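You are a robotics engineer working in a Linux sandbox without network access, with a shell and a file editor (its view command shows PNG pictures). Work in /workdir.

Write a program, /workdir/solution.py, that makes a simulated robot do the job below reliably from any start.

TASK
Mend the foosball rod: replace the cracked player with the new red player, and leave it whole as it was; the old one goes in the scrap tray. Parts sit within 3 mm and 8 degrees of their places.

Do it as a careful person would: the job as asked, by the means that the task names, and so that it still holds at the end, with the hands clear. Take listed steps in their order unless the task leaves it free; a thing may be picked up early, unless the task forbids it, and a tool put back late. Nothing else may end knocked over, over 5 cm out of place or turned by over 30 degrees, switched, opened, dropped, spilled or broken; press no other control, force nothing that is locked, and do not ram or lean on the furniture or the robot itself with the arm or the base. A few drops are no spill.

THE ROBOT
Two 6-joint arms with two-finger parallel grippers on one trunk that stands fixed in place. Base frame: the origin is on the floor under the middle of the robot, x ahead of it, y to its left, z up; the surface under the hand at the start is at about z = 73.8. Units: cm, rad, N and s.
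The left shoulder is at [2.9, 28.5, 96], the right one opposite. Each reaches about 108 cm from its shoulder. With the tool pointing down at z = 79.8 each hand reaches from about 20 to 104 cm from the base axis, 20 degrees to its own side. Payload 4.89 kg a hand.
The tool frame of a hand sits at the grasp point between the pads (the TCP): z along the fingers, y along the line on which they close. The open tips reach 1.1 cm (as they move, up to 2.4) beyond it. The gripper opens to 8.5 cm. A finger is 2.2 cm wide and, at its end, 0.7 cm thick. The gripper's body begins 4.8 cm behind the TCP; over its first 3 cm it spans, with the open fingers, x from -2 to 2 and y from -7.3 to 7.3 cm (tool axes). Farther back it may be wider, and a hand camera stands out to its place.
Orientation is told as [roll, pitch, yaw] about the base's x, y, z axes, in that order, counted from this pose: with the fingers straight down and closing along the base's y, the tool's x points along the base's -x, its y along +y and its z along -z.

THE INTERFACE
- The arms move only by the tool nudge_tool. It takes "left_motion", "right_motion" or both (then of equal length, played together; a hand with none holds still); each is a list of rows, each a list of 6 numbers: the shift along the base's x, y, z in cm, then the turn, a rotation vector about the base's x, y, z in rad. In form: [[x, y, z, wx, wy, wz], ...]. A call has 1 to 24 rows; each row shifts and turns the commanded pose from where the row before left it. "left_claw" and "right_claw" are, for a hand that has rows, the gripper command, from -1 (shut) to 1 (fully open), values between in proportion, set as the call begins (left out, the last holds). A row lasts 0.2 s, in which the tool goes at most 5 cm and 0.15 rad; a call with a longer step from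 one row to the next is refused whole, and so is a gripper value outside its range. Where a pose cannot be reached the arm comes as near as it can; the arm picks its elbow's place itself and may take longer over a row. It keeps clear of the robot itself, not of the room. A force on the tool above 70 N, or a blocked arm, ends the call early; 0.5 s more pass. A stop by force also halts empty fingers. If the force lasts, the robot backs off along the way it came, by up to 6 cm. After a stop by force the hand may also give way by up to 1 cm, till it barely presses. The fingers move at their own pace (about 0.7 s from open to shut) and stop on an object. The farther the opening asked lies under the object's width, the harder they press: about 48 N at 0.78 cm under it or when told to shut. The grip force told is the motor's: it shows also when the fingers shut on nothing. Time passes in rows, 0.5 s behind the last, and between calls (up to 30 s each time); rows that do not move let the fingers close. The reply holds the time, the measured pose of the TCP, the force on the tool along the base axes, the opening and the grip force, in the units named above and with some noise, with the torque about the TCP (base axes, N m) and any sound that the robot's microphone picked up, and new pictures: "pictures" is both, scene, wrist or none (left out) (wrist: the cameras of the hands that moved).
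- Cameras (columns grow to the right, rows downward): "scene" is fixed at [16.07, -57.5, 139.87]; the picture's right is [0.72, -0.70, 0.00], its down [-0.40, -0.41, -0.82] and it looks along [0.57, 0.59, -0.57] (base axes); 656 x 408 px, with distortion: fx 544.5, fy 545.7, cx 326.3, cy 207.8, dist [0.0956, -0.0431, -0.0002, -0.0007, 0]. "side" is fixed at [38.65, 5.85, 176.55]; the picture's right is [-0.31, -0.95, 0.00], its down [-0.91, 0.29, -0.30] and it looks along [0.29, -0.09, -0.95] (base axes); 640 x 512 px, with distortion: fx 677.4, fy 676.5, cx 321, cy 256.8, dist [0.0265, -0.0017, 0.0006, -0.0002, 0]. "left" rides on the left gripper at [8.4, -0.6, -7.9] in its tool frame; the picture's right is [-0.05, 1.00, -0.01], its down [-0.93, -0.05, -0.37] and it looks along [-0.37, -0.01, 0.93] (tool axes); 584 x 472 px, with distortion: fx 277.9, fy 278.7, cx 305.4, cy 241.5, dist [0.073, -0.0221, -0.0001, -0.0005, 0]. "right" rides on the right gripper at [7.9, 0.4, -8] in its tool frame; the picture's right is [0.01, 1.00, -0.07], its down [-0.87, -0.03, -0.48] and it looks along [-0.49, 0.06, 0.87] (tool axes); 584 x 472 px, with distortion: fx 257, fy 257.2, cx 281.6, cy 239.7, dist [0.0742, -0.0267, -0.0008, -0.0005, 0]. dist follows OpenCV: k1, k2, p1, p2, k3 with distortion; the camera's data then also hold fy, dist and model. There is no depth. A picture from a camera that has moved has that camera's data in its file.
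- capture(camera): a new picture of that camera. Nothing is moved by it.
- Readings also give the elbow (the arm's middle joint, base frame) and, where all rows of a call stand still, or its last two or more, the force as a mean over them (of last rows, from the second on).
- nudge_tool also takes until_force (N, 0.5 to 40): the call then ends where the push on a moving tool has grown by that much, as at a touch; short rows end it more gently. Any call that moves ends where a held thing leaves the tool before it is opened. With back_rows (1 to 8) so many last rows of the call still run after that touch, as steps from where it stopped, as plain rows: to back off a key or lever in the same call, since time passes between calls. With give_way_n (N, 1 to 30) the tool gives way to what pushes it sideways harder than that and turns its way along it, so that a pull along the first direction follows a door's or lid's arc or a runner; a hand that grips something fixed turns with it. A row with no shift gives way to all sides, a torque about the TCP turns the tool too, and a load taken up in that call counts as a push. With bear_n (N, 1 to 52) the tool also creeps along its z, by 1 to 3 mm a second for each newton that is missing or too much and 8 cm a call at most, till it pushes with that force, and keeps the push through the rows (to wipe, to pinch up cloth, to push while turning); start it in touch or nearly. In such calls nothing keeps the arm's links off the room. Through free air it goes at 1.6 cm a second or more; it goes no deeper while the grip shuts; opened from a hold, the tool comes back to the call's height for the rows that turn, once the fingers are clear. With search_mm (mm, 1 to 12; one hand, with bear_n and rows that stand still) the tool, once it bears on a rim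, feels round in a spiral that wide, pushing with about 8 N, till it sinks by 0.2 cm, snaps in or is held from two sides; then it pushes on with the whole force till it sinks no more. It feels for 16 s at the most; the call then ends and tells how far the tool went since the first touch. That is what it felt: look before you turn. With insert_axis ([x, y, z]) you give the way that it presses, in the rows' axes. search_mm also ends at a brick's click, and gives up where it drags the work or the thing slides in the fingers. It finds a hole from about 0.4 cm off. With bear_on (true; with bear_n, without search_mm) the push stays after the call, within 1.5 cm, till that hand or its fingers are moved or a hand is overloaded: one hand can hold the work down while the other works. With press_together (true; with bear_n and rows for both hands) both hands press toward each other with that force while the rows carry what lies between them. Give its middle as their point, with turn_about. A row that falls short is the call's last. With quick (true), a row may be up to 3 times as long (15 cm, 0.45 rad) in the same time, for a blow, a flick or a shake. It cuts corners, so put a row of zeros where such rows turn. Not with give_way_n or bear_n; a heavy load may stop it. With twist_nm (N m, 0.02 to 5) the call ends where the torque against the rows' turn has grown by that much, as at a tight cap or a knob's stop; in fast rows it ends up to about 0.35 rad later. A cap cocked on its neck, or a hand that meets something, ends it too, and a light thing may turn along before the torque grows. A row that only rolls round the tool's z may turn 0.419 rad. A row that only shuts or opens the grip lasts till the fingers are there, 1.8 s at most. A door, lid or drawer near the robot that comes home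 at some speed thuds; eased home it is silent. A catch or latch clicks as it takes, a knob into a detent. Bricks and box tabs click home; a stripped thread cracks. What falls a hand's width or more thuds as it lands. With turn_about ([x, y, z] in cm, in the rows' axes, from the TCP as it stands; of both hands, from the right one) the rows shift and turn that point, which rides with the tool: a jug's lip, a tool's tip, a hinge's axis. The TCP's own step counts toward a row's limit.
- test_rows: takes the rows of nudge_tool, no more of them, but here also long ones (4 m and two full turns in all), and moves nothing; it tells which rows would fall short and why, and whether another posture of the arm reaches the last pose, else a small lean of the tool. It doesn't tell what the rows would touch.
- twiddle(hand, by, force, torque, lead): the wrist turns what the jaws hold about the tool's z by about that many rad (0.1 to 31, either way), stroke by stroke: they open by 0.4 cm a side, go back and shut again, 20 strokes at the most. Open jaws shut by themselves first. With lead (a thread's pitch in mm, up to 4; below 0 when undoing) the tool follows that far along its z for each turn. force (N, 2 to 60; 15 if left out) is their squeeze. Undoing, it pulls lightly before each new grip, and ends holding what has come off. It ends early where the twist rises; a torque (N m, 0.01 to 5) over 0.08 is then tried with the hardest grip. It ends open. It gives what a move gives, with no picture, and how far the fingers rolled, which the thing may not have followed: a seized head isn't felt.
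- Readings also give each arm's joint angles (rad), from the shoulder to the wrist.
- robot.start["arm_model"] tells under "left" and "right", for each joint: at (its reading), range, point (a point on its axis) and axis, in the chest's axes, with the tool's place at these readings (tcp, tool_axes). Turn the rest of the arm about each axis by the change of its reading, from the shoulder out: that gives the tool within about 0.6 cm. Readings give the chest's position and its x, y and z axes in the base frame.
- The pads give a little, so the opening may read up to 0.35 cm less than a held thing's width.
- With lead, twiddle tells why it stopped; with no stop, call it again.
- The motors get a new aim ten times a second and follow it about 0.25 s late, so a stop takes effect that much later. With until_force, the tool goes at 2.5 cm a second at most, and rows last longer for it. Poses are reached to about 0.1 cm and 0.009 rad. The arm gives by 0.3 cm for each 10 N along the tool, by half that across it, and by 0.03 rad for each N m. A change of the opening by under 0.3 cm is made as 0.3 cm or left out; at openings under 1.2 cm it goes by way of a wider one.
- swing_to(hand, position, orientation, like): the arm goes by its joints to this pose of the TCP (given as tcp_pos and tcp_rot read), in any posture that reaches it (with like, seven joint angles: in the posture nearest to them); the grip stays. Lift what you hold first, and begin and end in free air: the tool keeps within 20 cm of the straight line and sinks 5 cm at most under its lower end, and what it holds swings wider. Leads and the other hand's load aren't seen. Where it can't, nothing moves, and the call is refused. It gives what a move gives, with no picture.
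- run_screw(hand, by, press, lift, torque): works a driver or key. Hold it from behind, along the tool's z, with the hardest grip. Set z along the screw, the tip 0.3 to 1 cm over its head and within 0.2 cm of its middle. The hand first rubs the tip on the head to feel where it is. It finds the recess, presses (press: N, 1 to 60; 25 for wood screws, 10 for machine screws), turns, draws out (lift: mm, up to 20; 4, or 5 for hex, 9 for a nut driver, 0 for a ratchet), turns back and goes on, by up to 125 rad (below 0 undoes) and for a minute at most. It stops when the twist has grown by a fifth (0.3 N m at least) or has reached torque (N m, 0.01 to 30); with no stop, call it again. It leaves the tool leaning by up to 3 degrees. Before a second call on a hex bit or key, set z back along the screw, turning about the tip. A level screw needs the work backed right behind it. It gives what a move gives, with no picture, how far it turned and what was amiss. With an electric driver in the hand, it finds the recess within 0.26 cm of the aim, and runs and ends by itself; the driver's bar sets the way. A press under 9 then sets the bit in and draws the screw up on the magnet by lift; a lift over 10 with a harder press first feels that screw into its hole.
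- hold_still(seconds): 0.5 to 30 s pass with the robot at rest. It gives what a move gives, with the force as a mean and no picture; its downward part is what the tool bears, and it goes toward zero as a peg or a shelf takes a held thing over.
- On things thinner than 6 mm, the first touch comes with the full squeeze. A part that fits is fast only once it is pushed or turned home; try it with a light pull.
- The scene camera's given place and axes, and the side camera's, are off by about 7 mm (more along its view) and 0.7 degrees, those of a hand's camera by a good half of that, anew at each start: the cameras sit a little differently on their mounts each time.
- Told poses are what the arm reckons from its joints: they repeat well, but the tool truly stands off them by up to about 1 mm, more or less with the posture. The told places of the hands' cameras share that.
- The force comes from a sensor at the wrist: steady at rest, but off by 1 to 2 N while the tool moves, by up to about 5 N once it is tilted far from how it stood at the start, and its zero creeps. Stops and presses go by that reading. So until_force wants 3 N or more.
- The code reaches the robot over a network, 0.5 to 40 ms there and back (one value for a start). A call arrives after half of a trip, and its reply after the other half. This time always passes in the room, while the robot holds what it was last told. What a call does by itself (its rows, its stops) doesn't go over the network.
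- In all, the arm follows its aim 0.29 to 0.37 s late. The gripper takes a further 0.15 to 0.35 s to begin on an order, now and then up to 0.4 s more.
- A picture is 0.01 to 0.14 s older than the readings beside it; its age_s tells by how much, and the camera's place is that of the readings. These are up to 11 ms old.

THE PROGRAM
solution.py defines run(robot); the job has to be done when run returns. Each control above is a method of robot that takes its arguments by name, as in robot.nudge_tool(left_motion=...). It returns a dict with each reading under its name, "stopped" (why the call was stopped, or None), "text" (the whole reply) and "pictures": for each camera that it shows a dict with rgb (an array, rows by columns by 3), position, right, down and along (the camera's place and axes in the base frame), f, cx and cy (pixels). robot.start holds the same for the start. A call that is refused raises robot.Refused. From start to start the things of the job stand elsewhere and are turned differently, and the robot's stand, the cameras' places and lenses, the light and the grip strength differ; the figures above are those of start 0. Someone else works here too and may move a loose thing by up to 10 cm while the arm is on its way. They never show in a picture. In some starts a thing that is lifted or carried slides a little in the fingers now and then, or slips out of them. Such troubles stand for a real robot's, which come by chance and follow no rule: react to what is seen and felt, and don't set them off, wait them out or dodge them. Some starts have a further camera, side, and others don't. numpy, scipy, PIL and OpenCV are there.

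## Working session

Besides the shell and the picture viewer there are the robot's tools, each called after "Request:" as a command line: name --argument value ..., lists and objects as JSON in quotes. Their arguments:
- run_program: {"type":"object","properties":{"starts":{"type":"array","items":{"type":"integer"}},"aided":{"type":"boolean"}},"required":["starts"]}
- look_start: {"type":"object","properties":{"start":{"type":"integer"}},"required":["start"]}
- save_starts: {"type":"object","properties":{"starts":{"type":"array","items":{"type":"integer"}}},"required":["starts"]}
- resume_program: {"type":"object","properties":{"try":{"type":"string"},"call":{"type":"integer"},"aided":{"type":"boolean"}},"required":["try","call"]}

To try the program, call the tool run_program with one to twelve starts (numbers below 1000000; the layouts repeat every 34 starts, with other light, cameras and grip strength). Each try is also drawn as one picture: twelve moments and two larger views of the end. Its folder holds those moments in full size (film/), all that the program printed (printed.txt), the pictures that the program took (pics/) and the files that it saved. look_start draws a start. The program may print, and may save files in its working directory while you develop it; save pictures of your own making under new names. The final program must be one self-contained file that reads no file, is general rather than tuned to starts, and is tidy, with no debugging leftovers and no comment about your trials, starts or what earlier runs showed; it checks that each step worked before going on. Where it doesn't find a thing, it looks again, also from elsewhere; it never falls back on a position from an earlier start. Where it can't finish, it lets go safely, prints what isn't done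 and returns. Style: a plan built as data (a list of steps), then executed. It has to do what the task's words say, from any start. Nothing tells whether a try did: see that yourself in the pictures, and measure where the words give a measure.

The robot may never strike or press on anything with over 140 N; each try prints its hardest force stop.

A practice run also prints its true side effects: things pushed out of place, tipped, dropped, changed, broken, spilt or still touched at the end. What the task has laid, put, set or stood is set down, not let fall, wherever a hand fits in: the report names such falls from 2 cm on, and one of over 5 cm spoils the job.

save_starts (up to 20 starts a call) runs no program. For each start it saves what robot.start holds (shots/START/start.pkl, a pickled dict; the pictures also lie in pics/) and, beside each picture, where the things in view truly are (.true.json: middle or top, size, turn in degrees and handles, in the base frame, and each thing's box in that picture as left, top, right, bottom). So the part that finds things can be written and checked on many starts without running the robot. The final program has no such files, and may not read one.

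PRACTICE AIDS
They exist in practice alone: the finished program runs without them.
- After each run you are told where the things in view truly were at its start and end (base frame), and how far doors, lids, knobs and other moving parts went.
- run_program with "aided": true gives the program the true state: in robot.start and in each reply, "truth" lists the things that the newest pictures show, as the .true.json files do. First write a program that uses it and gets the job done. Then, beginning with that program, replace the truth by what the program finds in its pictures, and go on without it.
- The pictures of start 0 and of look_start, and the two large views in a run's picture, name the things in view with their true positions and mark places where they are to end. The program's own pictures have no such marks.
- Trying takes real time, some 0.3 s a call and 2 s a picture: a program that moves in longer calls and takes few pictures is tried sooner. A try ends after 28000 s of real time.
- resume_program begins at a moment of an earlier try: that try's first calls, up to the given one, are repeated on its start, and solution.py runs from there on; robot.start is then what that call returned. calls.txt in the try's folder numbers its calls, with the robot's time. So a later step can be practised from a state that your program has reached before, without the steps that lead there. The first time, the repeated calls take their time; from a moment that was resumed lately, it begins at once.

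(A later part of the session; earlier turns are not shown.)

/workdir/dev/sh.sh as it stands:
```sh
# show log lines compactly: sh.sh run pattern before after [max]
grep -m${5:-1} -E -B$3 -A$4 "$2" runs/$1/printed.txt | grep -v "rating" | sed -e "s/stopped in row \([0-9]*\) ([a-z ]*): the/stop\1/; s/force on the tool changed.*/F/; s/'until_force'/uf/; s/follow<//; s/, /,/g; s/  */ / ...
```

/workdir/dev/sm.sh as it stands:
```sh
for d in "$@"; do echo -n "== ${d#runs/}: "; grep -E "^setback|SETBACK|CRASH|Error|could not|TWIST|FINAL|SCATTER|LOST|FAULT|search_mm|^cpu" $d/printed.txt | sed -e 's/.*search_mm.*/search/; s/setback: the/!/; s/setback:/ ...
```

```bash
cd /workdir && sed -n 1,290p src/p6_job.py
```

```text
# ------------------------------------------------------------------------------------- the job

GLIMPSED, LIKELY, CERTAIN = 0.25, 0.37, 0.55    # ratings of a match
ATTEMPTS = 8                                    # at one step of the plan
SQUARE_WITHIN = 4 * DEG
PUSHES = (26, 38, 52)                           # down the rod, one after the other as needed
DOWN = [0, 0, -1]

# Stances to look from, for the right arm (the left one's are mirrored): heading from straight
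# across the bench, tilt (degrees), and the TCP's place short of, beside and over the stand.
OVERVIEWS = [(0, 15, 12, 13, 36), (0, 15, 12, -13, 36)]
CLOSE_VIEWS = [(70, -15, 4, 7, 36), (75, 30, 8, 0, 19), (5, 45, 8, 0, 15), (-60, 25, 8, 0, 19)]
FURTHER_VIEWS = [(70, 0, 14, 4, 36), (-60, 0, 14, -4, 36)]
SWEEP = [(14, 5, 1), (-14, 7, 1), (14, -12, 1), (-16, -12, 1)]    # places in the stand's axes


class Mender:
    """Carries out the steps of the plan."""

    def __init__(self, robot):
        self.robot = robot
        self.bench = Bench()
        self.arms = [Arm(robot, "right"), Arm(robot, "left")]    # the better placed one first
        self.active = None       # the arm at work
        self.under_way = None    # the latest transfer
        self.survey_views = []   # pictures of the whole bench as it is now

    # Moving about

    def room(self, arm, gap, but=None):
        boxes, level, load = self.bench.boxes(but), self.bench.level, arm.load_spheres()
        return lambda stances: np.min([arm.room(stances, opening, boxes, level, load)
                                       for opening in {round(arm.gap, 1), round(gap, 1)}], 0)

    def go(self, arm, *stances, gap=None):
        """Travel to the first of these stances to which there is a clear way."""
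        room = self.room(arm, arm.gap if gap is None else gap)
        for stance in stances:
            rows = route(arm, stance, room)
            if rows is not None:
                if arm.follow(rows, gap=gap):
                    raise Setback("the arm was stopped on its way")
                return
        raise Setback("there is no clear way for the hand")

    def withdraw(self, arm):
        self.go(arm, np.r_[arm.base + (32, -16 * arm.mirror, 20), 0, 0])

    def engage(self, arm):
        """Give one arm the bench to itself."""
        if arm is not self.active:
            self.withdraw(next(other for other in self.arms if other is not arm))
            self.active = arm
        if not arm.calibrated and self.arms[0].calibrated:
            self.calibrate(arm, self.look_from(arm, OVERVIEWS + CLOSE_VIEWS), 1.2)
            arm.calibrated = True

    def look_from(self, arm, places):
        """Pictures from those of these places round the stand that the arm can get to."""
        views = []
        gap = None if arm.load else WIDE_OPEN
        for heading, tilt, short, beside, over in places:
            heading = bearing(self.bench.stand[:3, 1]) + arm.mirror * heading * DEG
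            offset = UP * over - short * toward(heading) + arm.mirror * beside * toward(heading + QUARTER)
            wish = np.r_[self.bench.stand[:3, 3] + offset, heading, tilt * DEG]
            inward = np.r_[unit((arm.base - wish[:3]) * (1, 1, 0)), 0, 0]
            stances = wish + np.arange(25)[:, None] * inward
            free = (self.room(arm, gap or arm.gap)(stances) > 2) & (arm.posture(stances)[0] < 79)
            if free.any():
                self.go(arm, stances[free.argmax()], gap=gap)
                views.append(arm.look())
        if not views:
            raise Setback("the hand can't get to where it would see the bench")
        return views

    def look_at(self, arm, point, but):
        """Up to two near pictures of a place, from where little is in front of it or behind it."""
        turns = grid(np.arange(-180, 180, 20) * DEG, np.array([-15, 5, 20, 35]) * DEG, (19, 25, 32))
        stances = np.c_[np.zeros((len(turns), 3)), turns[:, :2]]
        axes = tool_pose(stances)[:, :3, :3]
        rays = axes @ unit(np.array([-0.33, 0, 1])) * turns[:, 2:]
        stances[:, :3] = point - rays - axes @ arm.lens
        lines = -unit(rays)[:, None] * np.arange(3, 25, 1.5)[:, None]
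        lines = point + np.concatenate([lines, lines[:, :1] * (-0.6, -0.6, 0)], 1)
        open_view = self.bench.boxes(but).distance(lines).min(1)
        costs = (2 * np.maximum(3 - open_view, 0) + np.abs(turns[:, 1] - 25 * DEG) + 0.1 * turns[:, 2]
                 + strain(arm, stances, WIDE_OPEN, self.bench.boxes(), self.bench.level + 6, 4))
        costs[self.room(arm, WIDE_OPEN)(stances) < 1.5] = np.inf
        views = []
        while len(views) < 2 and np.isfinite(costs).any():
            best = [stances[i] for i in np.argsort(costs)[:8] if np.isfinite(costs[i])]
            self.go(arm, *best, gap=WIDE_OPEN)
            views.append(arm.look())
            costs[unit(rays) @ unit(point - views[-1].pose[:3, 3]) > np.cos(33 * DEG)] = np.inf
        return views

    # Finding things

    def sight_stand(self, pictures):
        """The stand's likely poses in these pictures, the best first."""
        arms = {arm.side: arm for arm in self.arms}
        slides = grid(np.arange(45, 106, 1.2), np.arange(-60, 61, 1.2), np.arange(-150, -29, 20) * DEG)
        found = [locate(WHOLE_ROD, [frame(UP * BENCH_LEVEL)], slides,
                        [arms[name].view(picture) if name in arms else View(picture)], step=1.2)
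                 for name, picture in pictures.items()]
        support = [rating + sum(max(agreed - 0.25, 0) for other, agreed in found
                                if other is not pose and length(other[:3, 3] - pose[:3, 3]) < 5) / 2
                   for pose, rating in found]
        return [found[i][0] for i in np.argsort(support)[::-1] if support[i] > 0.33]

    def stand_guesses(self):
        """Poses that the stand may have: from the first pictures, then from other places."""
        yield from self.sight_stand(self.robot.start["pictures"])
        for across, arm in product((30, 5), list(self.arms)):
            self.bench.stand = None
            self.engage(arm)
            self.go(arm, np.array([58, -across * arm.mirror, BENCH_LEVEL + 42, 0, 15 * DEG]))
            yield from self.sight_stand({name: self.robot.capture(camera=name)["pictures"][name]
                                         for name in (arm.side, "scene")})

    def calibrate(self, arm, views, jump):
        """Fit the stand's pose, and that of the camera on its mount, to pictures of the stand."""
        stand, mount, solids = self.bench.stand, arm.mount.copy(), self.bench.rod()
        leeway = 0.002 if any(other.calibrated for other in self.arms) else 2.0
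        spread = [leeway] * 3 + [leeway / 20] + [0.4, 0.4, 0.7] + [0.01] * 3

        def pose_of(values):
            return moved(stand, values[:3], UP * values[3])

        self.bench.stand = pose_of(fit(solids, pose_of, spread, views, jump=jump,
                                       mount_of=lambda values: mount @ frame(values[4:7], values[7:])))
        return rating_at(solids, self.bench.stand, views)

    def find_stand(self):
        """Find the stand and the leaflet behind it, and choose the arm to work with."""
        bench = self.bench
        for bench.stand in self.stand_guesses():
            at_top = np.array([np.r_[carry(bench.stand, UP * 30), bearing(bench.stand[:3, 0]) + turn,
                                     ROD_TILTS[0]] for turn in (0, np.pi)])
            self.arms.sort(key=lambda arm: arm.posture(at_top)[0].min())
            self.engage(self.arms[0])
            views = self.survey_views = self.look_from(self.arms[0], OVERVIEWS)
            levels = [moved(bench.stand, UP * rise) for rise in (-1.6, -0.8, 0, 0.8, 1.6)]
            near = grid(*[np.arange(-7, 8)] * 2, np.arange(-60, 61, 20) * DEG)
            bench.stand = locate(WHOLE_ROD, levels, near, views, step=1.0, tries=1)[0]
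            if self.calibrate(self.arms[0], views, 1.5) > LIKELY:
                break
        else:
            raise GiveUp("the rod's stand was not found")
        behind = grid(*[np.arange(-24, 25, 1.5)] * 2, np.arange(-30, 31, 10) * DEG)
        leaflet, rating = locate(LEAFLET, [bench.stand @ frame((14, 16, 0))], behind, views,
                                 bench.screens(), step=1.5)
        bench.leaflet = leaflet if rating > CERTAIN else None

    def measure_stand(self):
        """Look at the stand from all round, which fixes its place and calibrates the camera."""
        arm, bench = self.arms[0], self.bench
        views = self.survey_views = self.survey_views + self.look_from(arm, CLOSE_VIEWS)
        self.calibrate(arm, views, 1.2)
        if self.calibrate(arm, views, 0.3) < LIKELY:
            raise Setback("the near pictures don't show the stand where it should be")
        arm.calibrated = True
        if bench.leaflet is not None:
            leaflet, bench.leaflet = bench.leaflet, None
            bench.leaflet = follow_up(LEAFLET, leaflet, views[:2], bench.screens())[0]
        bench.note_bare_spots(views[:3])

    def overviews(self):
        """Sets of pictures of the bench: those at hand, new ones, more, and then nearer ones."""
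        if self.survey_views:
            yield self.survey_views
        self.survey_views = self.look_from(self.active, OVERVIEWS)
        yield self.survey_views
        self.survey_views = self.survey_views + self.look_from(self.active, FURTHER_VIEWS)
        yield self.survey_views
        for spot in carry(self.bench.stand, SWEEP):
            if views := self.look_at(self.active, spot, None):
                yield views

    def find_tray(self):
        bench, screens = self.bench, self.bench.screens("tray")
        slides = bench.search_slides(1.2, np.arange(0, 180, 30) * DEG, "tray")
        for views in self.overviews():
            tray = locate(TRAY, [bench.stand], slides, views[:4], screens, step=1.2)[0]
            tray, rating = settle(TRAY, tray, views[:4], screens)
            if rating > CERTAIN:
                bench.tray = tray
                return
        raise Setback("the scrap tray was not found")

    def sight_part(self, part, slides, views, tries):
        """The best match for a loose part among slides from the stand, on any of its faces."""
        bench, kind = self.bench, part.kind
        inside = bench.in_tray(np.c_[slides[:, :2], 0 * slides[:, 2]] + bench.stand[:3, 3])
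        screens, boxes = bench.screens(part), bench.boxes(part)
        found = []
        for there, level, hiding in ((~inside, bench.level, screens + placed(TRAY, bench.tray)),
                                     (inside, bench.level + TRAY_FLOOR, screens)):
            if there.any():
                found += match_faces(kind, bench.stand, level, slides[there], views, hiding, tries)
        found = [match for match in found if boxes.distance(carry(match[0], kind.middle)) > 0.1]
        return max(found, default=(None, 0.0), key=rating_of)

    def find_part(self, name):
        """Search the bench for a loose part, and make sure of it from near."""
        bench, part = self.bench, self.bench.parts[name]
        slides = bench.search_slides(0.6, np.arange(0, 360, 20) * DEG, part)
        unchecked, doubtful = np.ones(len(slides), bool), [(None, LIKELY)]
        for views in self.overviews():
            for _ in range(2):
                pose, rating = self.sight_part(part, slides[unchecked], views, 8)
                if rating < GLIMPSED:
                    break
                apart = length(slides[:, :2] + bench.stand[:2, 3] - pose[:2, 3])
                near_views = self.look_at(self.active, carry(pose, part.kind.middle), part)
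                pose, rating = self.sight_part(part, slides[apart < 7], near_views or views, 3)
                if rating > CERTAIN:
                    part.pose = pose
                    return
                doubtful.append((pose, rating))
                unchecked &= apart > 3
        part.pose = max(doubtful, key=rating_of)[0]
        if part.pose is None:
            self.survey_views = []
            raise Setback(f"the {name} was not found")

    def confirm(self, part, pose, views):
        """Make sure that a loose part lies in this pose, which is put right if it is a little off."""
        kind = part.kind
        seen, rating = follow_up(kind.solids, pose, views, (), turns=kind.shows_yaw(pose))
        if kind.round and not upright(pose):
            turned = slid(pose, (0, 0, np.pi if kind.press_fit else QUARTER))
            turned, rival = follow_up(kind.solids, turned, views, ())
            if rival > max(rating + 0.1, CERTAIN):
                part.pose = turned
                raise Setback(f"the {part.name} lies the other way")
        shift = length(carry(seen, kind.corners) - carry(pose, kind.corners)).mean()
        if rating < LIKELY or shift > 0.8:
            part.pose, self.survey_views = None, []
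            raise Setback(f"the {part.name} is not where it was")
        part.pose = seen if shift > 0.3 else pose

    # Handling parts

    def reach_in(self, arm, stance):
        """Go the last stretch along the fingers, feeling the way. Tells whether they got there."""
        arm.trim(backed(stance, STAND_OFF))
        arm.shift(stance[:3] - arm.stance[:3], 0.5, until_force=6)
        return length(stance[:3] - arm.stance[:3]) < 0.7

    def let_go(self, arm, opening):
        arm.load, self.survey_views = None, []
        arm.stay(2, gap=opening)
        arm.shift(-STAND_OFF * arm.tool[:3, 2], 1.3)

    def grasp(self, part, way):
        """Take hold of a part, on the rod or on the bench, and make sure that the jaws have it."""
        arm = way.arm
        self.engage(arm)
        self.go(arm, backed(way.stance(way.start), STAND_OFF), gap=way.opening)
        if not part.on_rod:
            self.confirm(part, way.start, [arm.look()])
        pose, part.pose, self.survey_views = self.bench.pose(part), None, []
        arrived = self.reach_in(arm, way.stance(pose))
        if arrived:
            arm.stay(3, gap=max(way.width - part.kind.squeeze, 0))
        if not (arm.holding and -0.35 < arm.gap - way.width < 0.25):
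            part.on_rod = part.on_rod and (arm.holding or not arrived)
            self.let_go(arm, way.opening)
            raise Setback(f"the jaws did not close on the {part.name}")
        hold = way.hold.copy()
        hold[[0, 2], 3] = (np.linalg.inv(arm.tool) @ pose)[[0, 2], 3]
        part.on_rod, self.under_way = False, way
        arm.take(part, hold)

    def foot_height(self, arm):
        """How high the lowest point of the held part is over the bench."""
        return carry(arm.tool @ arm.hold, arm.load.kind.corners)[:, 2].min() - self.bench.level

    def from_rod(self, arm):
        """How far the held part is from the rod's axis."""
        return length((arm.tool @ arm.hold - self.bench.stand)[:2, 3])

    def lift(self, arm):
        """Raise the held part off the rod or the bench."""
        part, at_rod = arm.load, self.from_rod(arm) < 1.5
        if at_rod and part.kind.press_fit:
            arm.shift(UP * 2, 0.3)
        rise = (ROD_TOP + OVER_ROD if at_rod else OVER_BENCH) - self.foot_height(arm)
        if rise > 0 and arm.shift(UP * rise, 1.0):
```

```bash
cd /workdir && sed -n 291,540p src/p6_job.py; cat dev/hook.py; cat dev/x7.py
```

```text
            raise Setback(f"the {part.name} does not come free")

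    def convey(self, arm, stance):
        """Carry a part low over the bench, rising or sinking plumb and as near the rod as may be."""
        start, end = arm.stance, arm.unwound(stance)
        low, high = sorted((start, end), key=lambda stop: stop[2])
        room = self.room(arm, arm.gap)
        for top in np.linspace(high, raised(low, high[2] - low[2]), 12) if high[2] > low[2] + 8 else ():
            foot = raised(top, low[2] - high[2])
            way = np.vstack([np.linspace(top, foot, 12), np.linspace(foot, low, 8)])
            if room(way).min() > min(2.3, 0.9 * room(low[None])[0]):
                for corner in (top, foot) if start is high else (foot, top):
                    if not np.allclose(corner, low):
                        self.go(arm, corner, end)
                break
        self.go(arm, end)

    def lower(self, arm, height, force):
        """Lower the held part until it rests, which it should with its foot at this height.

        Returns how far over that height the foot has stopped.
        """
        brisk = max(self.foot_height(arm) - height - 0.5, 0)
        stops = np.r_[np.linspace(0, brisk, int(brisk / 0.5) + 2), brisk + np.arange(1, 9) * 0.15]
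        arm.nudge(np.outer(np.diff(stops), (*DOWN, 0, 0, 0)), until_force=force)
        return self.foot_height(arm) - height

    def set_down(self, part, way):
        """Lower the held part until it rests, let go, and look that it stays."""
        arm, bench = way.arm, self.bench
        over_rim = 1.5 * bench.in_tray(way.goal[:3, 3])
        self.convey(arm, raised(stance_of(way.goal @ np.linalg.inv(arm.hold)), OVER_BENCH + over_rim))
        short = self.lower(arm, carry(way.goal, part.kind.corners)[:, 2].min() - bench.level, 4)
        if short > arm.sag + 1.3:
            arm.sag = short      # if it stops as short elsewhere, it has slid down in the fingers
            raise Setback(f"something seems to lie under the {part.name}")
        part.pose = moved(way.goal, ((arm.tool @ arm.hold)[:3, 3] - way.goal[:3, 3]) * (1, 1, 0))
        self.let_go(arm, way.opening)
        if bench.in_tray(part.pose[:3, 3]):
            self.find_tray()
        self.confirm(part, part.pose, self.survey_views or [arm.look()])

    def thread(self, part, way):
        """Bring the held part over the rod's end and down to its seat."""
        arm = way.arm
        hover = raised(stance_of(way.goal @ np.linalg.inv(arm.hold)),
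                       lift_for(self.bench, part, way.goal)[0])
        self.convey(arm, hover)
        arm.trim(raised(hover, -0.8))
        arm.shift(UP * (ROD_TOP - 1.0 - self.foot_height(arm)), 0.2, until_force=4)
        for reach in (4, 7):
            if self.foot_height(arm) > ROD_TOP - 0.8:
                arm.stay(bear_n=8, search_mm=reach, insert_axis=DOWN)
        if self.foot_height(arm) > ROD_TOP - 0.8:
            raise Setback(f"the {part.name} did not go onto the rod")
        self.send_home(part, way)
        if rating_at(part.kind.solids, self.bench.seat(part), [arm.look()]) < GLIMPSED:
            raise Setback(f"the {part.name} does not show on the rod")

    def send_home(self, part, way):
        """Slide the held part down the rod to its seat, and let go.

        It takes a push if it is to snap on, or if it binds because it sits askew in the fingers.
        """
        arm, seat = way.arm, part.seat + part.kind.low[2]
        short = self.lower(arm, seat, 8)
        if short < -0.55:
            raise Setback(f"the {part.name} met no seat")
        for force in PUSHES:
            before = np.inf
            while short < before - 0.5 and (not arm.heard_snap if part.kind.press_fit else short > 0.6):
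                arm.stay(6, bear_n=force, insert_axis=DOWN)
                before, short = short, self.foot_height(arm) - seat
        if short > 1.8 and not arm.heard_snap:
            raise Setback(f"the {part.name} sticks short of its seat")
        if not part.kind.press_fit:
            arm.shift(UP * 0.1, 0.1)
        part.on_rod = True
        self.let_go(arm, way.opening)
        if part.kind.press_fit and not arm.heard_snap:
            raise Setback(f"the {part.name} did not snap on")

    def plan_transfer(self, part, goals_for):
        """The next transfer toward the goals, and whether it is the last."""
        pose = self.bench.pose(part)
        for slack, (hands, regrasps) in product((0, 0.5), ((1, 0), (1, 1), (2, 0), (2, 1), (2, 2))):
            way = next_transfer(self.bench, self.arms[:hands], part, pose, goals_for, regrasps, slack)
            if way:
                return way, not regrasps
        part.pose, self.survey_views = None, []
        raise Setback(f"no hand can move the {part.name} from where it is")

    def bring(self, part, goals_for, put, arrived):
        """Bring a part to one of its goals, by way of the bench where it needs another grasp."""
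        for _ in range(5):
            if self.bench.pose(part) is None:
                self.find_tray()
                self.find_part(part.name)
            if arrived(part):
                return
            way, last = self.plan_transfer(part, goals_for)
            self.grasp(part, way)
            self.lift(way.arm)
            (put if last else self.set_down)(part, way)
        raise Setback(f"no good grasp was found for the {part.name}")

    def take_off(self, name):
        bench = self.bench
        self.bring(bench.parts[name], bench.standing_aside, self.set_down, bench.is_aside)

    def scrap(self, name):
        bench = self.bench
        self.bring(bench.parts[name], bench.scrapping, self.set_down, bench.is_scrapped)

    def put_on(self, name):
        part = self.bench.parts[name]
        if part.on_rod:      # it may have slipped down the rod, which the jaws will feel
            way = self.plan_transfer(part, self.bench.seating)[0]
            self.grasp(part, way)
            way.arm.shift(UP * 1.5, 0.3)
            self.send_home(part, way)
        else:
            self.bring(part, self.bench.seating, self.thread, lambda part: part.on_rod)

    def twist(self, part, views):
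        """How far a player is turned on the rod."""
        twists = np.arange(-27, 28, 1.5) * DEG
        sights = [view.sight() for view in views]
        return max(twists, key=lambda twist: rate(self.bench.rod(part, twist), self.bench.stand,
                                                  np.zeros((1, 3)), views, sights)[0])

    def square(self, part, twist):
        """Turn a player on the rod to where it belongs, by closing the jaws loosely round one end."""
        bench, boxes = self.bench, self.bench.boxes(part)
        for (x, width), arm in product(PLAYER_ENDS, self.arms):
            loose, opening = width + 0.05, min(4 + 3 * abs(x * twist), WIDE_OPEN)
            aims = [np.r_[carry(bench.seat(part), (x, 0, 0)), bearing(-x * bench.stand[:3, 0]), tilt]
                    for tilt in np.arange(35, 80, 10) * DEG]
            stances = pinching(aims, loose, 0.3, bench.level)
            costs = strain(arm, stances, opening, boxes, bench.level, 0, slack=0.15)
            if np.isfinite(costs).any():
                self.engage(arm)
                self.go(arm, backed(stances[costs.argmin()], STAND_OFF), gap=opening)
                if self.reach_in(arm, stances[costs.argmin()]):
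                    arm.stay(3, gap=loose)
                self.let_go(arm, opening)
                return

    def square_players(self):
        """Look the finished rod over. The players have play on it: set right any that are turned.

        One that turns takes those over it along, so they are all done from there upward.
        """
        views = self.look_from(self.active, CLOSE_VIEWS)
        askew = 0.0
        for part in sorted(self.bench.parts.values(), key=lambda part: part.seat):
            if part.on_rod and not part.kind.round:
                askew = max(askew, abs(self.twist(part, views)))
                if askew > SQUARE_WITHIN:
                    self.square(part, askew)
        if askew > SQUARE_WITHIN:
            raise Setback("a player stood askew")

    def clear_hands(self):
        if self.active:
            self.withdraw(self.active)

    # Recovering

    def way_back(self, part, way):
        """Where a held part goes if its transfer has failed: where it lay, or to another place."""
        bench = self.bench
        bench.bare_spots = bench.bare_spots[length(bench.bare_spots - way.goal[:3, 3]) > 10]
        if way.goal is not way.start and not lift_for(bench, part, way.start)[1]:
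            return replace(way, goal=way.start)
        ways = puts(bench, part, way, bench.parking(part, way.start))
        if not ways:
            raise GiveUp(f"there is no free place for the {part.name}")
        return ways[0]

    def free_hand(self):
        """Empty the working hand after a setback, without letting anything fall."""
        arm = self.active
        part = arm and arm.load
        if part and not arm.holding:
            part.on_rod = self.from_rod(arm) < 4
            self.let_go(arm, 4.5)
            self.robot.hold_still(seconds=3)
        elif part:
            self.lift(arm)
            self.under_way = self.way_back(part, self.under_way)
            self.set_down(part, self.under_way)
            part.pose = None     # it may not have sat in the fingers as it was thought to

    def carry_out(self, action, *arguments):
        """Do one step of the plan, trying again after each setback."""
        for _ in range(ATTEMPTS):
            try:
                self.free_hand()
                action(self, *arguments)
                return
            except Setback as setback:
                print("setback:", setback)
        raise GiveUp("it went wrong too often")

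    def break_off(self):
        """Let go safely and take the hands away."""
        arm = self.active
        with suppress(Setback, GiveUp):
            self.free_hand()
        with suppress(Setback):
            if arm and arm.load:
                self.lower(arm, 0.0, 4)
        with suppress(Setback):
            if arm and arm.load:
                self.let_go(arm, self.under_way.opening)
            self.clear_hands()


PLAN = [
    ("find the stand", Mender.find_stand),
    ("measure the stand", Mender.measure_stand),
    ("find the scrap tray", Mender.find_tray),
    ("find the new player", Mender.find_part, "new player"),
    ("take off the grip", Mender.take_off, "grip"),
    ("take off the bumper", Mender.take_off, "bumper"),
    ("take off the top player", Mender.take_off, "top player"),
    ("take off the spacer", Mender.take_off, "spacer"),
    ("scrap the cracked player", Mender.scrap, "cracked player"),
    ("put on the new player", Mender.put_on, "new player"),
    ("put back the spacer", Mender.put_on, "spacer"),
    ("put back the top player", Mender.put_on, "top player"),
    ("put back the bumper", Mender.put_on, "bumper"),
    ("put back the grip", Mender.put_on, "grip"),
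    ("see that the players stand square", Mender.square_players),
    ("take the hands away", Mender.clear_hands),
]


def run(robot):
    mender = Mender(robot)
    for number, (label, *step) in enumerate(PLAN):
        try:
            mender.carry_out(*step)
        except GiveUp as reason:
            mender.break_off()
            print(f"could not {label}: {reason}")
            print("not done:", "; ".join(left[0] for left in PLAN[number:]))
            return
        print("done:", label)


# ======== practice-only logging
import pickle, sys, time
np.set_printoptions(precision=2,suppress=True,linewidth=220)
_LOG=[]; _M=[]
_TN={'grip':'black rod grip','bumper':'rubber bumper','spacer':'white spacer','top player':'red player','new player':'red player','cracked player':'cracked player'}
def _who():
    f=sys._getframe(2); n=[]
    while f and len(n)<4:
        if not f.f_code.co_name.startswith(('_','<')): n.append(f.f_code.co_name)
        f=f.f_back
    return '<'.join(x for x in n if x not in('nudge','run','bring','look'))
class _Spy:
    def __init__(s,r): s.r=r; s.n=0
    def __getattr__(s,k): return getattr(s.r,k)
    def nudge_tool(s,**a):
        r=s.r.nudge_tool(**a); s.n+=1; h='left' if 'left_motion' in a else 'right'
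        ex=[x[:90] for x in r['text'].split('\n') if not x.startswith(('left','right','t:','chest'))]
        print('  #%d'%s.n,r['t'],h[0],_who(),len(a[h+'_motion']),{k:v for k,v in a.items() if k in('until_force','bear_n','search_mm','give_way_n')} or '',r[h+'_tcp_pos'],'F',r[h+'_contact_force'],'gap',r[h+'_finger_gap'],r[h+'_finger_force'] or '',ex or '')
        return r
    def capture(s,camera):
        r=s.r.capture(camera=camera); s.n+=1; m=_M[0]; b=m.bench
        p=dict(r['pictures'][camera]); a=next((a for a in m.arms if a.side==camera),m.arms[0])
        p.update(n=s.n,who=_who(),truth=r.get('truth'),tool=a.tool,gap=a.gap,mount=a.mount.copy(),load=a.load and a.load.name,hold=None if a.hold is None else a.hold.copy(),stand=b.stand,tray=b.tray,leaflet=b.leaflet,parts={k:(q.on_rod,q.pose) for k,q in b.parts.items()},side=camera,target=getattr(m,'_target',None))
        _LOG.append(p); return r
def _cmp(tag,part,pose):
    T=[t for t in (_LOG[-1]['truth'] or []) if t['name']==_TN[part.name]]
    if pose is None or not T: print('CMP',tag,part.name,None if pose is None else carry(pose,part.kind.middle),[t['centre'] for t in T]); return
    c=carry(pose,part.kind.middle); t=min(T,key=lambda t:length(c-t['centre']))
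    print('CMP',tag,part.name,'err',c-t['centre'],'yaw %.0f/%.0f'%(bearing(pose[:3,0])/DEG,t['yaw']),'tilt %.0f/%d'%(np.arccos(np.clip(pose[2,2],-1,1))/DEG,t['tilt']))
def _wrap(cls,name,after):
    f=getattr(cls,name)
    def _g(s,*a,**k):
        if name=='confirm': s._target=(a[0].name,a[1])
        try: return f(s,*a,**k)
        finally: after(s,*a)
    setattr(cls,name,_g)
_wrap(Mender,'confirm',lambda s,part,*a:_cmp('confirm',part,part.pose))
_tw=Mender.twist
def _twist(s,part,v):
    r=_tw(s,part,v); T=[t for t in (_LOG[-1]['truth'] or []) if t['name']=='red player' and abs(t['centre'][2]-s.bench.level-part.seat)<1]
    print('TWIST',part.name[:3],'%.1f'%(r/DEG),*['/%.0f'%(t['yaw']-bearing(s.bench.stand[:3,0])/DEG) for t in T]); return r
Mender.twist=_twist
_lo=Mender.lower
def _lower(s,*a):
    r=_lo(s,*a); print('  stop at %.2f'%r); return r
Mender.lower=_lower
_ra=rating_at
def rating_at(*a,**k):
    r=_ra(*a,**k); print('  rating %.2f'%r,_who(),a[1][:3,3]); return r
_mi=Mender.__init__
def _init(s,r): _M.append(s); _mi(s,r)
Mender.__init__=_init
_pt=Mender.plan_transfer
def _plan(s,part,*a):
    t=time.process_time(); w,l=_pt(s,part,*a); S=np.linalg.inv(s.bench.stand); d=np.array([1,1,1,1/DEG,1/DEG])
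    print('PLAN',part.name,w.arm.side,l,'cost %.1f w %.1f'%(w.cost,w.width),(w.stance(S@w.start)*d).round(),(w.stance(S@w.goal)*d).round(),'cpu %.1f'%(time.process_time()-t)); return w,l
Mender.plan_transfer=_plan
_run=run
def run(robot):
    try:
        _run(_Spy(robot))
        if '_extra' in globals(): _extra(_M[0])
    except Exception as x:
        import traceback; print('CRASH',repr(x)); print(traceback.format_exc()[-1500:].replace('Error','Err').replace('GiveUp','Give-up'))
    finally:
        pickle.dump(_LOG,open('log.pkl','wb')); print('cpu',round(time.process_time())); print(' '*2500+'.')
# practice-only drops of my own making
_S={'rows':None,'n':{}}
_tk=Arm.take
def _take(a,part,hold):
    _tk(a,part,hold); b=_M[0].bench
    rng=_S.setdefault('rng',np.random.default_rng(int(b.stand[0,3]*1e4)))
    k=(part.name,_S['step']); _S['rows']=None
    if _S['n'].get(k,0)<1 and rng.random()<.75: _S['rows']=rng.integers(6,36); _S['k']=k
Arm.take=_take
_nd=Arm.nudge
def _nudge(a,rows,gap=None,**o):
    if a.load and _S['rows'] is not None and not o:
        n=_S['rows']
        if n<len(rows):
            _S['rows']=None; _S['n'][_S['k']]=1
            if n: _nd(a,rows[:n])
            print('DROP',a.load.name,carry(np.linalg.inv(_M[0].bench.stand),(a.tool@a.hold)[:3,3]).round())
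            return _nd(a,np.vstack([rows[n:n+2],np.zeros((1,6))]),gap=a.gap+.8)
        _S['rows']-=len(rows)
    return _nd(a,rows,gap,**o)
Arm.nudge=_nudge
_co=Mender.carry_out
def _carry_out(m,action,*a):
    _S['step']=action.__name__; _co(m,action,*a)
Mender.carry_out=_carry_out
ATTEMPTS=5
```

```bash
cd /workdir && bash dev/sm.sh runs/019_*; cat dev/ed.py; sed -n 1,80p dev/ev.py
```

```text
== 019_start0: ! grip slipped;! jaws did not close on the grip;! bumper slipped;4 ! bumper was not found;could not take off the bumper: it went wrong too often;cpu 145;

== 019_start13: ! grip slipped;! bumper slipped;! top slipped;! spacer slipped;4 ! spacer was not found;could not take off the spacer: it went wrong too often;cpu 170;

== 019_start17: ! grip slipped;! bumper slipped;4 ! bumper gone;could not take off the bumper: it went wrong too often;cpu 144;

== 019_start22: ! grip slipped;! bumper slipped;! spacer slipped;! cracked slipped;! new slipped;! top slipped;! bumper slipped;! grip slipped;bot -1.5 /0;new 0.0 /0;top 0.0 /0;cpu 82;

== 019_start26: 2 ! grip slipped;! bumper slipped;! top slipped;! top gone;! cracked slipped;! cracked gone;! new slipped;! jaws did not close on the new;! spacer slipped;! top slipped;search;bot -1.5 /1;new 0.0 /1;top 0.0 /-0;cpu 216;

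== 019_start29: ! grip slipped;! bumper slipped;! top slipped;! spacer slipped;! cracked slipped;2 ! jaws did not close on the cracked;! new gone;search;! spacer slipped;! top slipped;search;! grip slipped;bot 0.0 /3;new 0.0 /1;top 0.0 /1;cpu 96;

== 019_start3: ! bumper slipped;! top slipped;! spacer slipped;4 ! spacer gone;could not take off the spacer: it went wrong too often;cpu 64;

== 019_start7: 2 ! grip slipped;! bumper slipped;! top slipped;! spacer slipped;! cracked slipped;! new gone;! new slipped;search;2 ! spacer slipped;! top slipped;! jaws did not close on the top;! bumper slipped;! jaws did not close on the bumper;3 ! bumper was not found;could not put back the bumper: it went wrong too often;cpu 167;

def sub(f,a,b):
    f='/workdir/'+f; s=open(f).read(); assert s.count(a)==1,(f,a,s.count(a)); open(f,'w').write(s.replace(a,b))
def between(f,a,b,new):
    f='/workdir/'+f; s=open(f).read(); i=s.index(a); j=s.index(b,i) if b else len(s); open(f,'w').write(s[:i]+new+s[j:])
P1,P2,P3,P4,P5,P6='src/p1_geometry.py src/p2_shapes.py src/p3_vision.py src/p4_motion.py src/p5_bench.py src/p6_job.py'.split()
from ds import *
from multiprocessing import Pool
KK={v:k for k,v in KN.items()}
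NAME={'grip':'grip','bumper':'bumper','spacer':'spacer','player':'new player','cracked':'cracked player'}
def mender(p,things):
    m=Mender.__new__(Mender); b=m.bench=logbench(p)
    for n in('grip','bumper','spacer','new player','top player','cracked player'):
        if not b.parts[n].on_rod: b.parts[n].pose=None
    for i,(k,pose) in enumerate(things): b.parts['x%d'%i]=Part('x',KK[k],0,False,pose)
    return m
def things_of(c):
    out=[]
    for k,t in c['all']:
        P=tposes(KK[k],t)
        if length(carry(c['pose'],KK[c['kind']].middle)-t['centre'])<.3: continue
        out+=[(k,q) for q in P[:12:3]]
    return out
def perr(kind,a,b):
    if a is None: return 99,99
    d=length((carry(a,kind.middle)-carry(b,kind.middle))[:2])
    if upright(a)!=upright(b): return d,-1
    if kind.round and upright(a): return d,0
    ax=2 if kind.round else 0; per=180 if kind.round and not kind.press_fit else 360
    return d,abs(((bearing(a[:3,ax])-bearing(b[:3,ax]))/DEG+per/2)%per-per/2)
def crop(v,kind,pose,text):
    im=cv2.resize(draw(v,placed(kind.solids,pose),3,14),(140,140),interpolation=cv2.INTER_AREA); cv2.putText(im,text,(2,10),0,.35,(0,255,255)); return im
def near_case(c):
    p=c['p']; kind=KK[c['kind']]; v=lview(p); th=things_of(c); m=mender(p,th); b=m.bench; part=Part('t',kind,0,False)
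    fu,r0=follow_up(kind.solids,slid(c['pose'],(.1,-.1,0)),[v],b.screens(),turns=not(kind.round and upright(c['pose'])))
    sl=b.search_slides(0.6,np.arange(0,360,20)*DEG,part); ap=length(sl[:,:2]+b.stand[:2,3]-c['pose'][:2,3])
    V=[v]+[lview(q) for q in c.get('more',[])]; pose,r1=m.sight_part(part,sl[ap<7],V,3)
    m=mender(p,th+[(c['kind'],c['pose'])]); b=m.bench
    sl=b.search_slides(0.6,np.arange(0,360,20)*DEG,part); ap=length(sl[:,:2]+b.stand[:2,3]-c['pose'][:2,3])
    fp,r2=m.sight_part(part,sl[ap<18],V,5)
    tag=c['run'][1:3]+'/'+c['run'][9:]+'#%d'%p['n']
    return dict(key=(c['kind'],'up' if upright(c['pose']) else 'side'),r0=r0,e0=perr(kind,fu,c['pose']),r1=r1,e1=perr(kind,pose,c['pose']),r2=r2,tag=tag,nv=len(V),
      i0=crop(v,kind,fu,tag+' %.2f'%r0),i1=crop(v,kind,c['pose'] if pose is None else pose,tag+' %.2f/%.2f'%(r1,r0)),i2=None if fp is None else crop(v,kind,fp,c['kind']+' %.2f'%r2))
def over_case(a):
    o,i=a; ps=o['ps']; k,tp=o['things'][i]; kind=KK[k]; vs=[lview(p) for p in ps[:NV]]; part=Part('t',kind,0,False)
    m=mender(ps[0],o['things'][:i]+o['things'][i+1:]); b=m.bench
    fu,r0=settle(kind.solids,tp,vs,b.screens())
    pose,r1=m.sight_part(part,b.search_slides(0.6,np.arange(0,360,20)*DEG,part),vs,8)
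    m=mender(ps[0],o['things']); b=m.bench
    fp,r2=m.sight_part(part,b.search_slides(0.6,np.arange(0,360,20)*DEG,part),vs,8)
    tag=o['run'][1:3]+'/'+o['run'][9:]+'#%d'%ps[0]['n']
    def bv(q): return max(vs,key=lambda v:Sketch(v,placed(kind.solids,q),v.sight(b.screens()[:2])).share-.002*v.distance(q[:3,3]))
    pose_=tp if pose is None else pose
    return dict(key=(k,'up' if upright(tp) else 'side'),r0=r0,e0=perr(kind,fu,tp),r1=r1,e1=perr(kind,pose,tp),r2=r2,tag=tag,
      i0=crop(bv(fu),kind,fu,tag+' %.2f'%r0),i1=crop(bv(pose_),kind,pose_,tag+' %.2f/%.2f'%(r1,r0)),i2=None if fp is None else crop(bv(fp),kind,fp,k+' %.2f'%r2))
if __name__=='__main__':
    mode=sys.argv[1]; kinds=sys.argv[2].split(',') if len(sys.argv)>2 and sys.argv[2]!='all' else list(KK); NV=int(sys.argv[3]) if len(sys.argv)>3 else 2
    cv2.setNumThreads(0)
    if mode=='near': f=near_case; cs=[c for c in pickle.load(open('v/near.pkl','rb')) if c['kind'] in kinds]
    else:
        f=over_case; cs=[]; seen=set()
        for o in sorted(pickle.load(open('v/over.pkl','rb')),key=lambda o:-len(o['ps'])):
            for i,(k,q) in enumerate(o['things']):
                key=(o['run'][4:],k,tuple(q[:2,3].round()))
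                if k in kinds and key not in seen and not np.allclose(o['ps'][0]['mount'],np.eye(4)): seen.add(key); cs.append((o,i))
    with Pool(2) as P: R=P.map(f,cs,1)
    bad=lambda e:e[0]>(.5 if mode=='near' else 1.5) or (mode=='near' and (e[1]<0 or e[1]>12))
    for key in sorted({r['key'] for r in R}):
        S=[r for r in R if r['key']==key]; q=lambda n:np.sort([r[n] for r in S])
        print('%-8s%-5s%3d'%(*key,len(S)),'true',q('r0')[:4],'med %.2f'%np.median(q('r0')),'off',sum(bad(r['e0']) for r in S),'wrong',sum(bad(r['e1']) for r in S),'false med %.2f'%np.median(q('r2')),q('r2')[-4:])
    pad=lambda l:l[:10]+[np.zeros((140,140,3),np.uint8)]*(10-len(l[:10]))
    W=[r for r in R if bad(r['e1'])]
    for r in W: print(r['key'],r['tag'],r.get('nv'),np.round(r['e1'],1),'%.2f/%.2f'%(r['r1'],r['r0']))
    mont(pad([r['i0'] for r in sorted(R,key=lambda r:r['r0'])])+pad([r['i0'] for r in W])+pad([r['i1'] for r in W])+pad([r['i2'] for r in sorted(R,key=lambda r:-r['r2'])]),'v/a.png',10,140)
class Fake:
    def __init__(s,d): s.start=d
def setst(a,st,gap):
    P=tool_pose(st); a.reply={a.side+'_tcp_pos':P[:3,3],a.side+'_tcp_rot':Rotation.from_matrix(P[:3,:3]@np.diag([-1,1,-1])).as_euler('xyz'),a.side+'_finger_gap':gap}
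def full(run,n):
    p=next(p for p in load(run) if p['n']>=n); m=Mender(Fake(pickle.load(open('shots/%d/start.pkl'%(int(run[9:])%34),'rb')))); b=m.bench=logbench(p); T=b.stand
    b.bare_spots=carry(T,grid(np.arange(-27,28,3),np.arange(-15,10,3),[0]))
    top=np.array([np.r_[carry(T,UP*30),bearing(T[:3,0])+k,ROD_TILTS[0]] for k in(0,np.pi)]); m.arms.sort(key=lambda a:a.posture(top)[0].min())
    return m,p
```

```bash
cd /workdir && bash dev/sh.sh 019_start7 "did not close" 22 6 1 190; echo ------; bash dev/sh.sh 019_start3 "spacer is not where" 14 10 1 190
```

```text
PLAN top player right True cost 1.9 w 1.7 [ -4. -14. 3. 60. 27.] [-1. 0. 19. 0. 27.] cpu 0.0
 #265 603.7 r go<grasp 7 [56.4,-14.6,81.82] F [2.4,-0.8,-0.2] gap 3.96 0.1 
CMP confirm top player err [ 0.08 -0.01 -0.17] yaw -20/-23 tilt 0/0
 #267 606.8 r shift<reach_in<grasp 11 {uf: 6} [58.64,-15.38,77.42] F [2.0,-1.0,0.1] gap 3.96 0.1 
 #268 608.7 r stay<grasp 3 [58.64,-15.39,77.42] F [2.2,-0.8,0.2] gap 1.73 39.3 
 #269 610.4 r shift<lift 5 [58.59,-15.42,81.86] F [2.0,-1.1,-0.5] gap 1.73 39.6 
 #270 612.3 r go<convey 6 [65.01,-15.86,81.89] F [1.9,-0.4,-0.5] gap 1.73 39.7 
 #271 614.8 r go<convey 9 [64.91,-15.91,104.18] F [2.1,-0.7,-0.6] gap 1.73 40.1 
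 #272 616.9 r go<convey 7 [72.64,-16.48,104.11] F [1.8,-0.4,-0.6] gap 1.73 40.0 
DROP top player [ 0. 0. 28.]
 #273 618.9 r trim<thread 3 [72.56,-16.46,103.29] F [1.7,-0.2,-0.3] gap 2.52 0.2 ['heard: thud']
setback: the top player slipped out of the fingers
 #274 620.3 r stay<let_go<free_hand 2 [72.56,-16.47,103.29] F [1.8,0.0,-0.4] gap 4.51 0.1 
 #275 621.8 r shift<let_go<free_hand 4 [72.2,-14.24,107.71] F [1.6,-0.3,-0.6] gap 4.51 
PLAN top player right True cost 3.4 w 1.7 [-1. 0. 19. 0. 27.] [-1. 0. 19. 0. 27.] cpu 0.0
 #276 627.1 r go<grasp 5 [72.21,-14.14,98.2] F [1.9,-0.2,-0.2] gap 3.92 0.1 
 #277 630.0 r shift<reach_in<grasp 11 {uf: 6} [72.53,-16.35,93.68] F [1.9,0.0,-0.5] gap 3.92 0.1 
 #278 632.1 r stay<grasp<put_on 3 [72.55,-16.34,93.68] F [1.5,0.1,0.2] gap 0.79 39.6 
 #279 633.8 r stay<let_go<grasp 2 [72.55,-16.34,93.68] F [1.7,0.1,-0.5] gap 3.89 0.1 
 #280 635.3 r shift<let_go<grasp 4 [72.1,-14.12,98.08] F [2.0,-0.3,-1.3] gap 3.89 
setback: the jaws did not close on the top player
 #281 638.8 r go<look_from 14 [58.65,-6.27,110.57] F [1.4,-0.9,-0.3] gap 8.52 
 #283 641.3 r go<look_from 9 [63.05,-31.99,110.57] F [1.2,-0.6,-0.1] gap 8.52 
------
 #93 244.1 l go<withdraw 13 [37.88,58.08,116.07] F [0.4,0.0,0.5] gap 8.53 0.1 
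 #94 249.6 r go<look_from 24 [54.68,26.66,110.33] F [0.8,1.2,1.1] gap 8.53 
 #96 251.4 r go<look_from 6 [62.13,13.72,110.23] F [0.9,1.3,1.0] gap 8.53 0.1 
 #98 254.5 r go<look_from 12 [54.86,11.75,110.22] F [0.9,1.0,0.5] gap 8.53 
 #100 257.0 r go<look_from 9 [72.44,18.26,93.3] F [-0.3,-0.3,1.3] gap 8.53 0.1 
 #102 260.0 r go<look_from 12 [66.95,25.82,89.36] F [1.7,1.5,1.0] gap 8.53 0.2 
 #104 262.9 r go<look_from 11 [60.3,20.19,93.19] F [1.0,2.3,0.0] gap 8.53 0.1 
 #106 268.8 r go<grasp 23 [79.71,13.74,81.97] F [0.5,0.3,0.9] gap 3.64 
CMP confirm spacer None [[74.9,25.8,83.3],[80.1,14.4,75.0]]
setback: the spacer is not where it was
 #108 272.7 r go<look_from 15 [54.68,26.58,110.31] F [1.2,1.2,0.5] gap 8.53 0.1 
 #110 274.6 r go<look_from 6 [62.12,13.8,110.2] F [1.0,1.5,1.0] gap 8.53 0.1 
```

```bash
cd /workdir && bash dev/sh.sh 019_start7 "did not close on the bumper" 14 2 1 170; echo ------; grep -n -E "PLAN spacer|CMP confirm spacer|DROP spacer" runs/019_start3/printed.txt; grep -n -B30 -m1 "PLAN spacer right" runs/019_start3/printed.txt | grep rating | tail -16; grep -A4 "#106" runs/019_start3/printed.txt; cat dev/ds.py | head -60
```

```text
 #313 706.6 r go<convey 2 [65.48,-28.84,81.82] F [1.9,-1.1,-0.2] gap 2.11 12.3 
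 #314 709.1 r go<convey 9 [65.47,-28.87,103.99] F [2.3,-0.4,-0.2] gap 2.11 11.9 
 #315 711.2 r go<convey 7 [70.83,-19.46,104.01] F [1.9,0.1,0.1] gap 2.11 12.8 
DROP bumper [ 3. -2. 28.]
 #316 713.2 r go<convey 3 [72.29,-16.85,104.0] F [1.9,-0.4,-0.2] gap 2.88 ['heard: thud,thud,thud,thud']
setback: the bumper slipped out of the fingers
 #317 714.7 r stay<let_go<free_hand 2 [72.29,-16.85,104.0] F [1.9,-0.3,0.2] gap 4.49 0.1 ['heard: thud,thud,thud']
 #318 716.1 r shift<let_go<free_hand 4 [71.94,-14.61,108.43] F [2.0,-0.1,-0.3] gap 4.49 0.1 
PLAN bumper right True cost 2.9 w 2.3 [-1. 0. 21. 0. 27.] [-1. 0. 21. 0. 27.] cpu 0.1
 #319 721.5 r go<grasp 5 [72.18,-14.21,100.21] F [2.4,-0.3,0.1] gap 4.49 0.1 
 #320 724.3 r shift<reach_in<grasp 11 {uf: 6} [72.63,-16.41,95.72] F [1.9,0.1,0.0] gap 4.49 0.1 
 #321 726.0 r stay<grasp<put_on 3 [72.64,-16.41,95.72] F [2.0,0.0,-0.2] gap 1.88 
 #322 727.5 r stay<let_go<grasp 2 [72.64,-16.41,95.72] F [1.9,0.1,0.1] gap 4.49 0.1 
 #323 729.0 r shift<let_go<grasp 4 [72.26,-14.13,100.1] F [2.5,0.0,-0.6] gap 4.49 
setback: the jaws did not close on the bumper
 #324 732.5 r go<look_from 14 [58.68,-6.35,110.56] F [1.8,-1.2,-0.1] gap 8.47 
 #326 735.1 r go<look_from 9 [63.05,-31.97,110.55] F [1.5,-0.5,0.3] gap 8.47 
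------
156:PLAN spacer left True cost 3.6 w 1.5 [-0. -1. 16. 90. 34.] [27.  8.  3. 90. 34.] cpu 0.2
162:DROP spacer [10.  3. 29.]
191:PLAN spacer right False cost 6.9 w 1.5 [ 11.   6.   3. 143.  10.] [ 27.   6.   3. 113.  10.] cpu 0.8
206:CMP confirm spacer None [[74.9, 25.8, 83.3], [80.1, 14.4, 75.0]]
231:PLAN spacer right False cost 6.8 w 1.5 [ 11.   6.   3. 143.  10.] [ 27.   6.   3. 113.  10.] cpu 0.9
238:CMP confirm spacer None [[74.9, 25.8, 83.3], [80.1, 14.4, 75.0]]
263:PLAN spacer right False cost 10.8 w 1.5 [ 11.   6.   3. 143.  10.] [ 27.   6.   3. 113.  10.] cpu 0.8
270:CMP confirm spacer None [[74.9, 25.8, 83.3], [80.1, 14.4, 75.0]]
295:PLAN spacer right False cost 6.8 w 1.5 [ 11.   6.   3. 143.  10.] [ 27.   6.   3. 113.  10.] cpu 0.8
302:CMP confirm spacer None [[74.9, 25.8, 83.3], [80.1, 14.4, 75.0]]
172-  rating 0.10 settle<match_faces<sight_part<find_part [80.44 15.46 76.07]
173-  rating 0.68 settle<match_faces<sight_part<find_part [80.13 14.28 75.02]
174-  rating 0.65 settle<follow_up<match_faces<sight_part [80.14 14.29 75.02]
175-  rating 0.62 settle<follow_up<match_faces<sight_part [80.09 14.34 75.02]
176-  rating 0.00 settle<match_faces<sight_part<find_part [82.14 45.67 76.42]
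177-  rating 0.00 settle<match_faces<sight_part<find_part [83.72 47.07 75.37]
178-  rating 0.00 settle<match_faces<sight_part<find_part [81.88 44.66 76.42]
179-  rating 0.02 settle<match_faces<sight_part<find_part [83.66 46.17 75.37]
180-  rating 0.01 settle<follow_up<match_faces<sight_part [83.66 46.17 75.37]
181-  rating 0.04 settle<follow_up<match_faces<sight_part [84.56 43.74 75.37]
185-  rating 0.11 settle<match_faces<sight_part<find_part [80.53 12.99 76.07]
186-  rating 0.86 settle<match_faces<sight_part<find_part [80.12 14.39 75.02]
187-  rating 0.12 settle<match_faces<sight_part<find_part [79.25 13.64 76.07]
188-  rating 0.86 settle<match_faces<sight_part<find_part [80.12 14.39 75.02]
189-  rating 0.86 settle<follow_up<match_faces<sight_part [80.12 14.39 75.02]
190-  rating 0.86 settle<follow_up<match_faces<sight_part [80.12 14.39 75.02]
  #106 268.8 r follow<go<grasp 23  [79.71, 13.74, 81.97] F [0.5, 0.3, 0.9] gap 3.64  
  rating 0.10 settle<follow_up<confirm<grasp [80.06 14.31 75.02]
  rating 0.14 settle<follow_up<confirm<grasp [78.48 14.47 75.02]
  rating 0.02 settle<follow_up<confirm<grasp [80.23 14.54 75.02]
  rating 0.19 settle<follow_up<confirm<grasp [79.85 15.17 75.02]
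# dataset of loose parts with truth
from vt import *
TN={'black rod grip':GRIP,'rubber bumper':BUMPER,'white spacer':SPACER,'red player':PLAYER,'cracked player':CRACKED}
KN={GRIP:'grip',BUMPER:'bumper',SPACER:'spacer',PLAYER:'player',CRACKED:'cracked'}
def loose(p):
    out=[]
    if p['stand'] is None or p['tray'] is None: return out
    for t in p['truth'] or []:
        if t['name'] in TN and 'centre' in t:
            c=np.array(t['centre'])
            if length(c[:2]-p['stand'][:2,3])>2.5 and -0.5<c[2]-p['stand'][2,3]<4.2:
                if p['load'] and length(c-p['tool'][:3,3])<5: continue
                out.append((TN[t['name']],t))
    return out
def tposes(kind,t):
    """candidate true poses"""
    c=np.array(t['centre']); out=[]
    if t['tilt']<20 or t['tilt']>160: R=[frame(turn=UP*t['yaw']*DEG)]
    elif kind.round: R=[frame(turn=UP*y*DEG)@kind.faces()[1] for y in range(0,360,15)]
    else: R=[frame(turn=UP*t['yaw']*DEG)@kind.faces()[2]]
    return [moved(r,c-carry(r,kind.middle)) for r in R]
def lview(p):
    H=[finger_spheres(p['gap'])]
    if p['load']: H.append(part_spheres(Bench().parts[p['load']].kind,p['hold']))
    return View(p,p['mount'],spheres_at(p['tool'],np.vstack(H)))
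RUNS=sorted(os.path.basename(os.path.dirname(f)) for f in glob.glob('runs/0[01]*/log.pkl') if os.path.basename(os.path.dirname(f))[:3]>='006')
if __name__=='__main__':
    from collections import Counter
    C=Counter()
    for r in RUNS:
        for p in load(r):
            for k,t in loose(p):
                C[(KN[k],p['who'].split('<')[0],'up' if t['tilt']<20 or t['tilt']>160 else 'side')]+=1
    for k in sorted(C): print(k,C[k])
```

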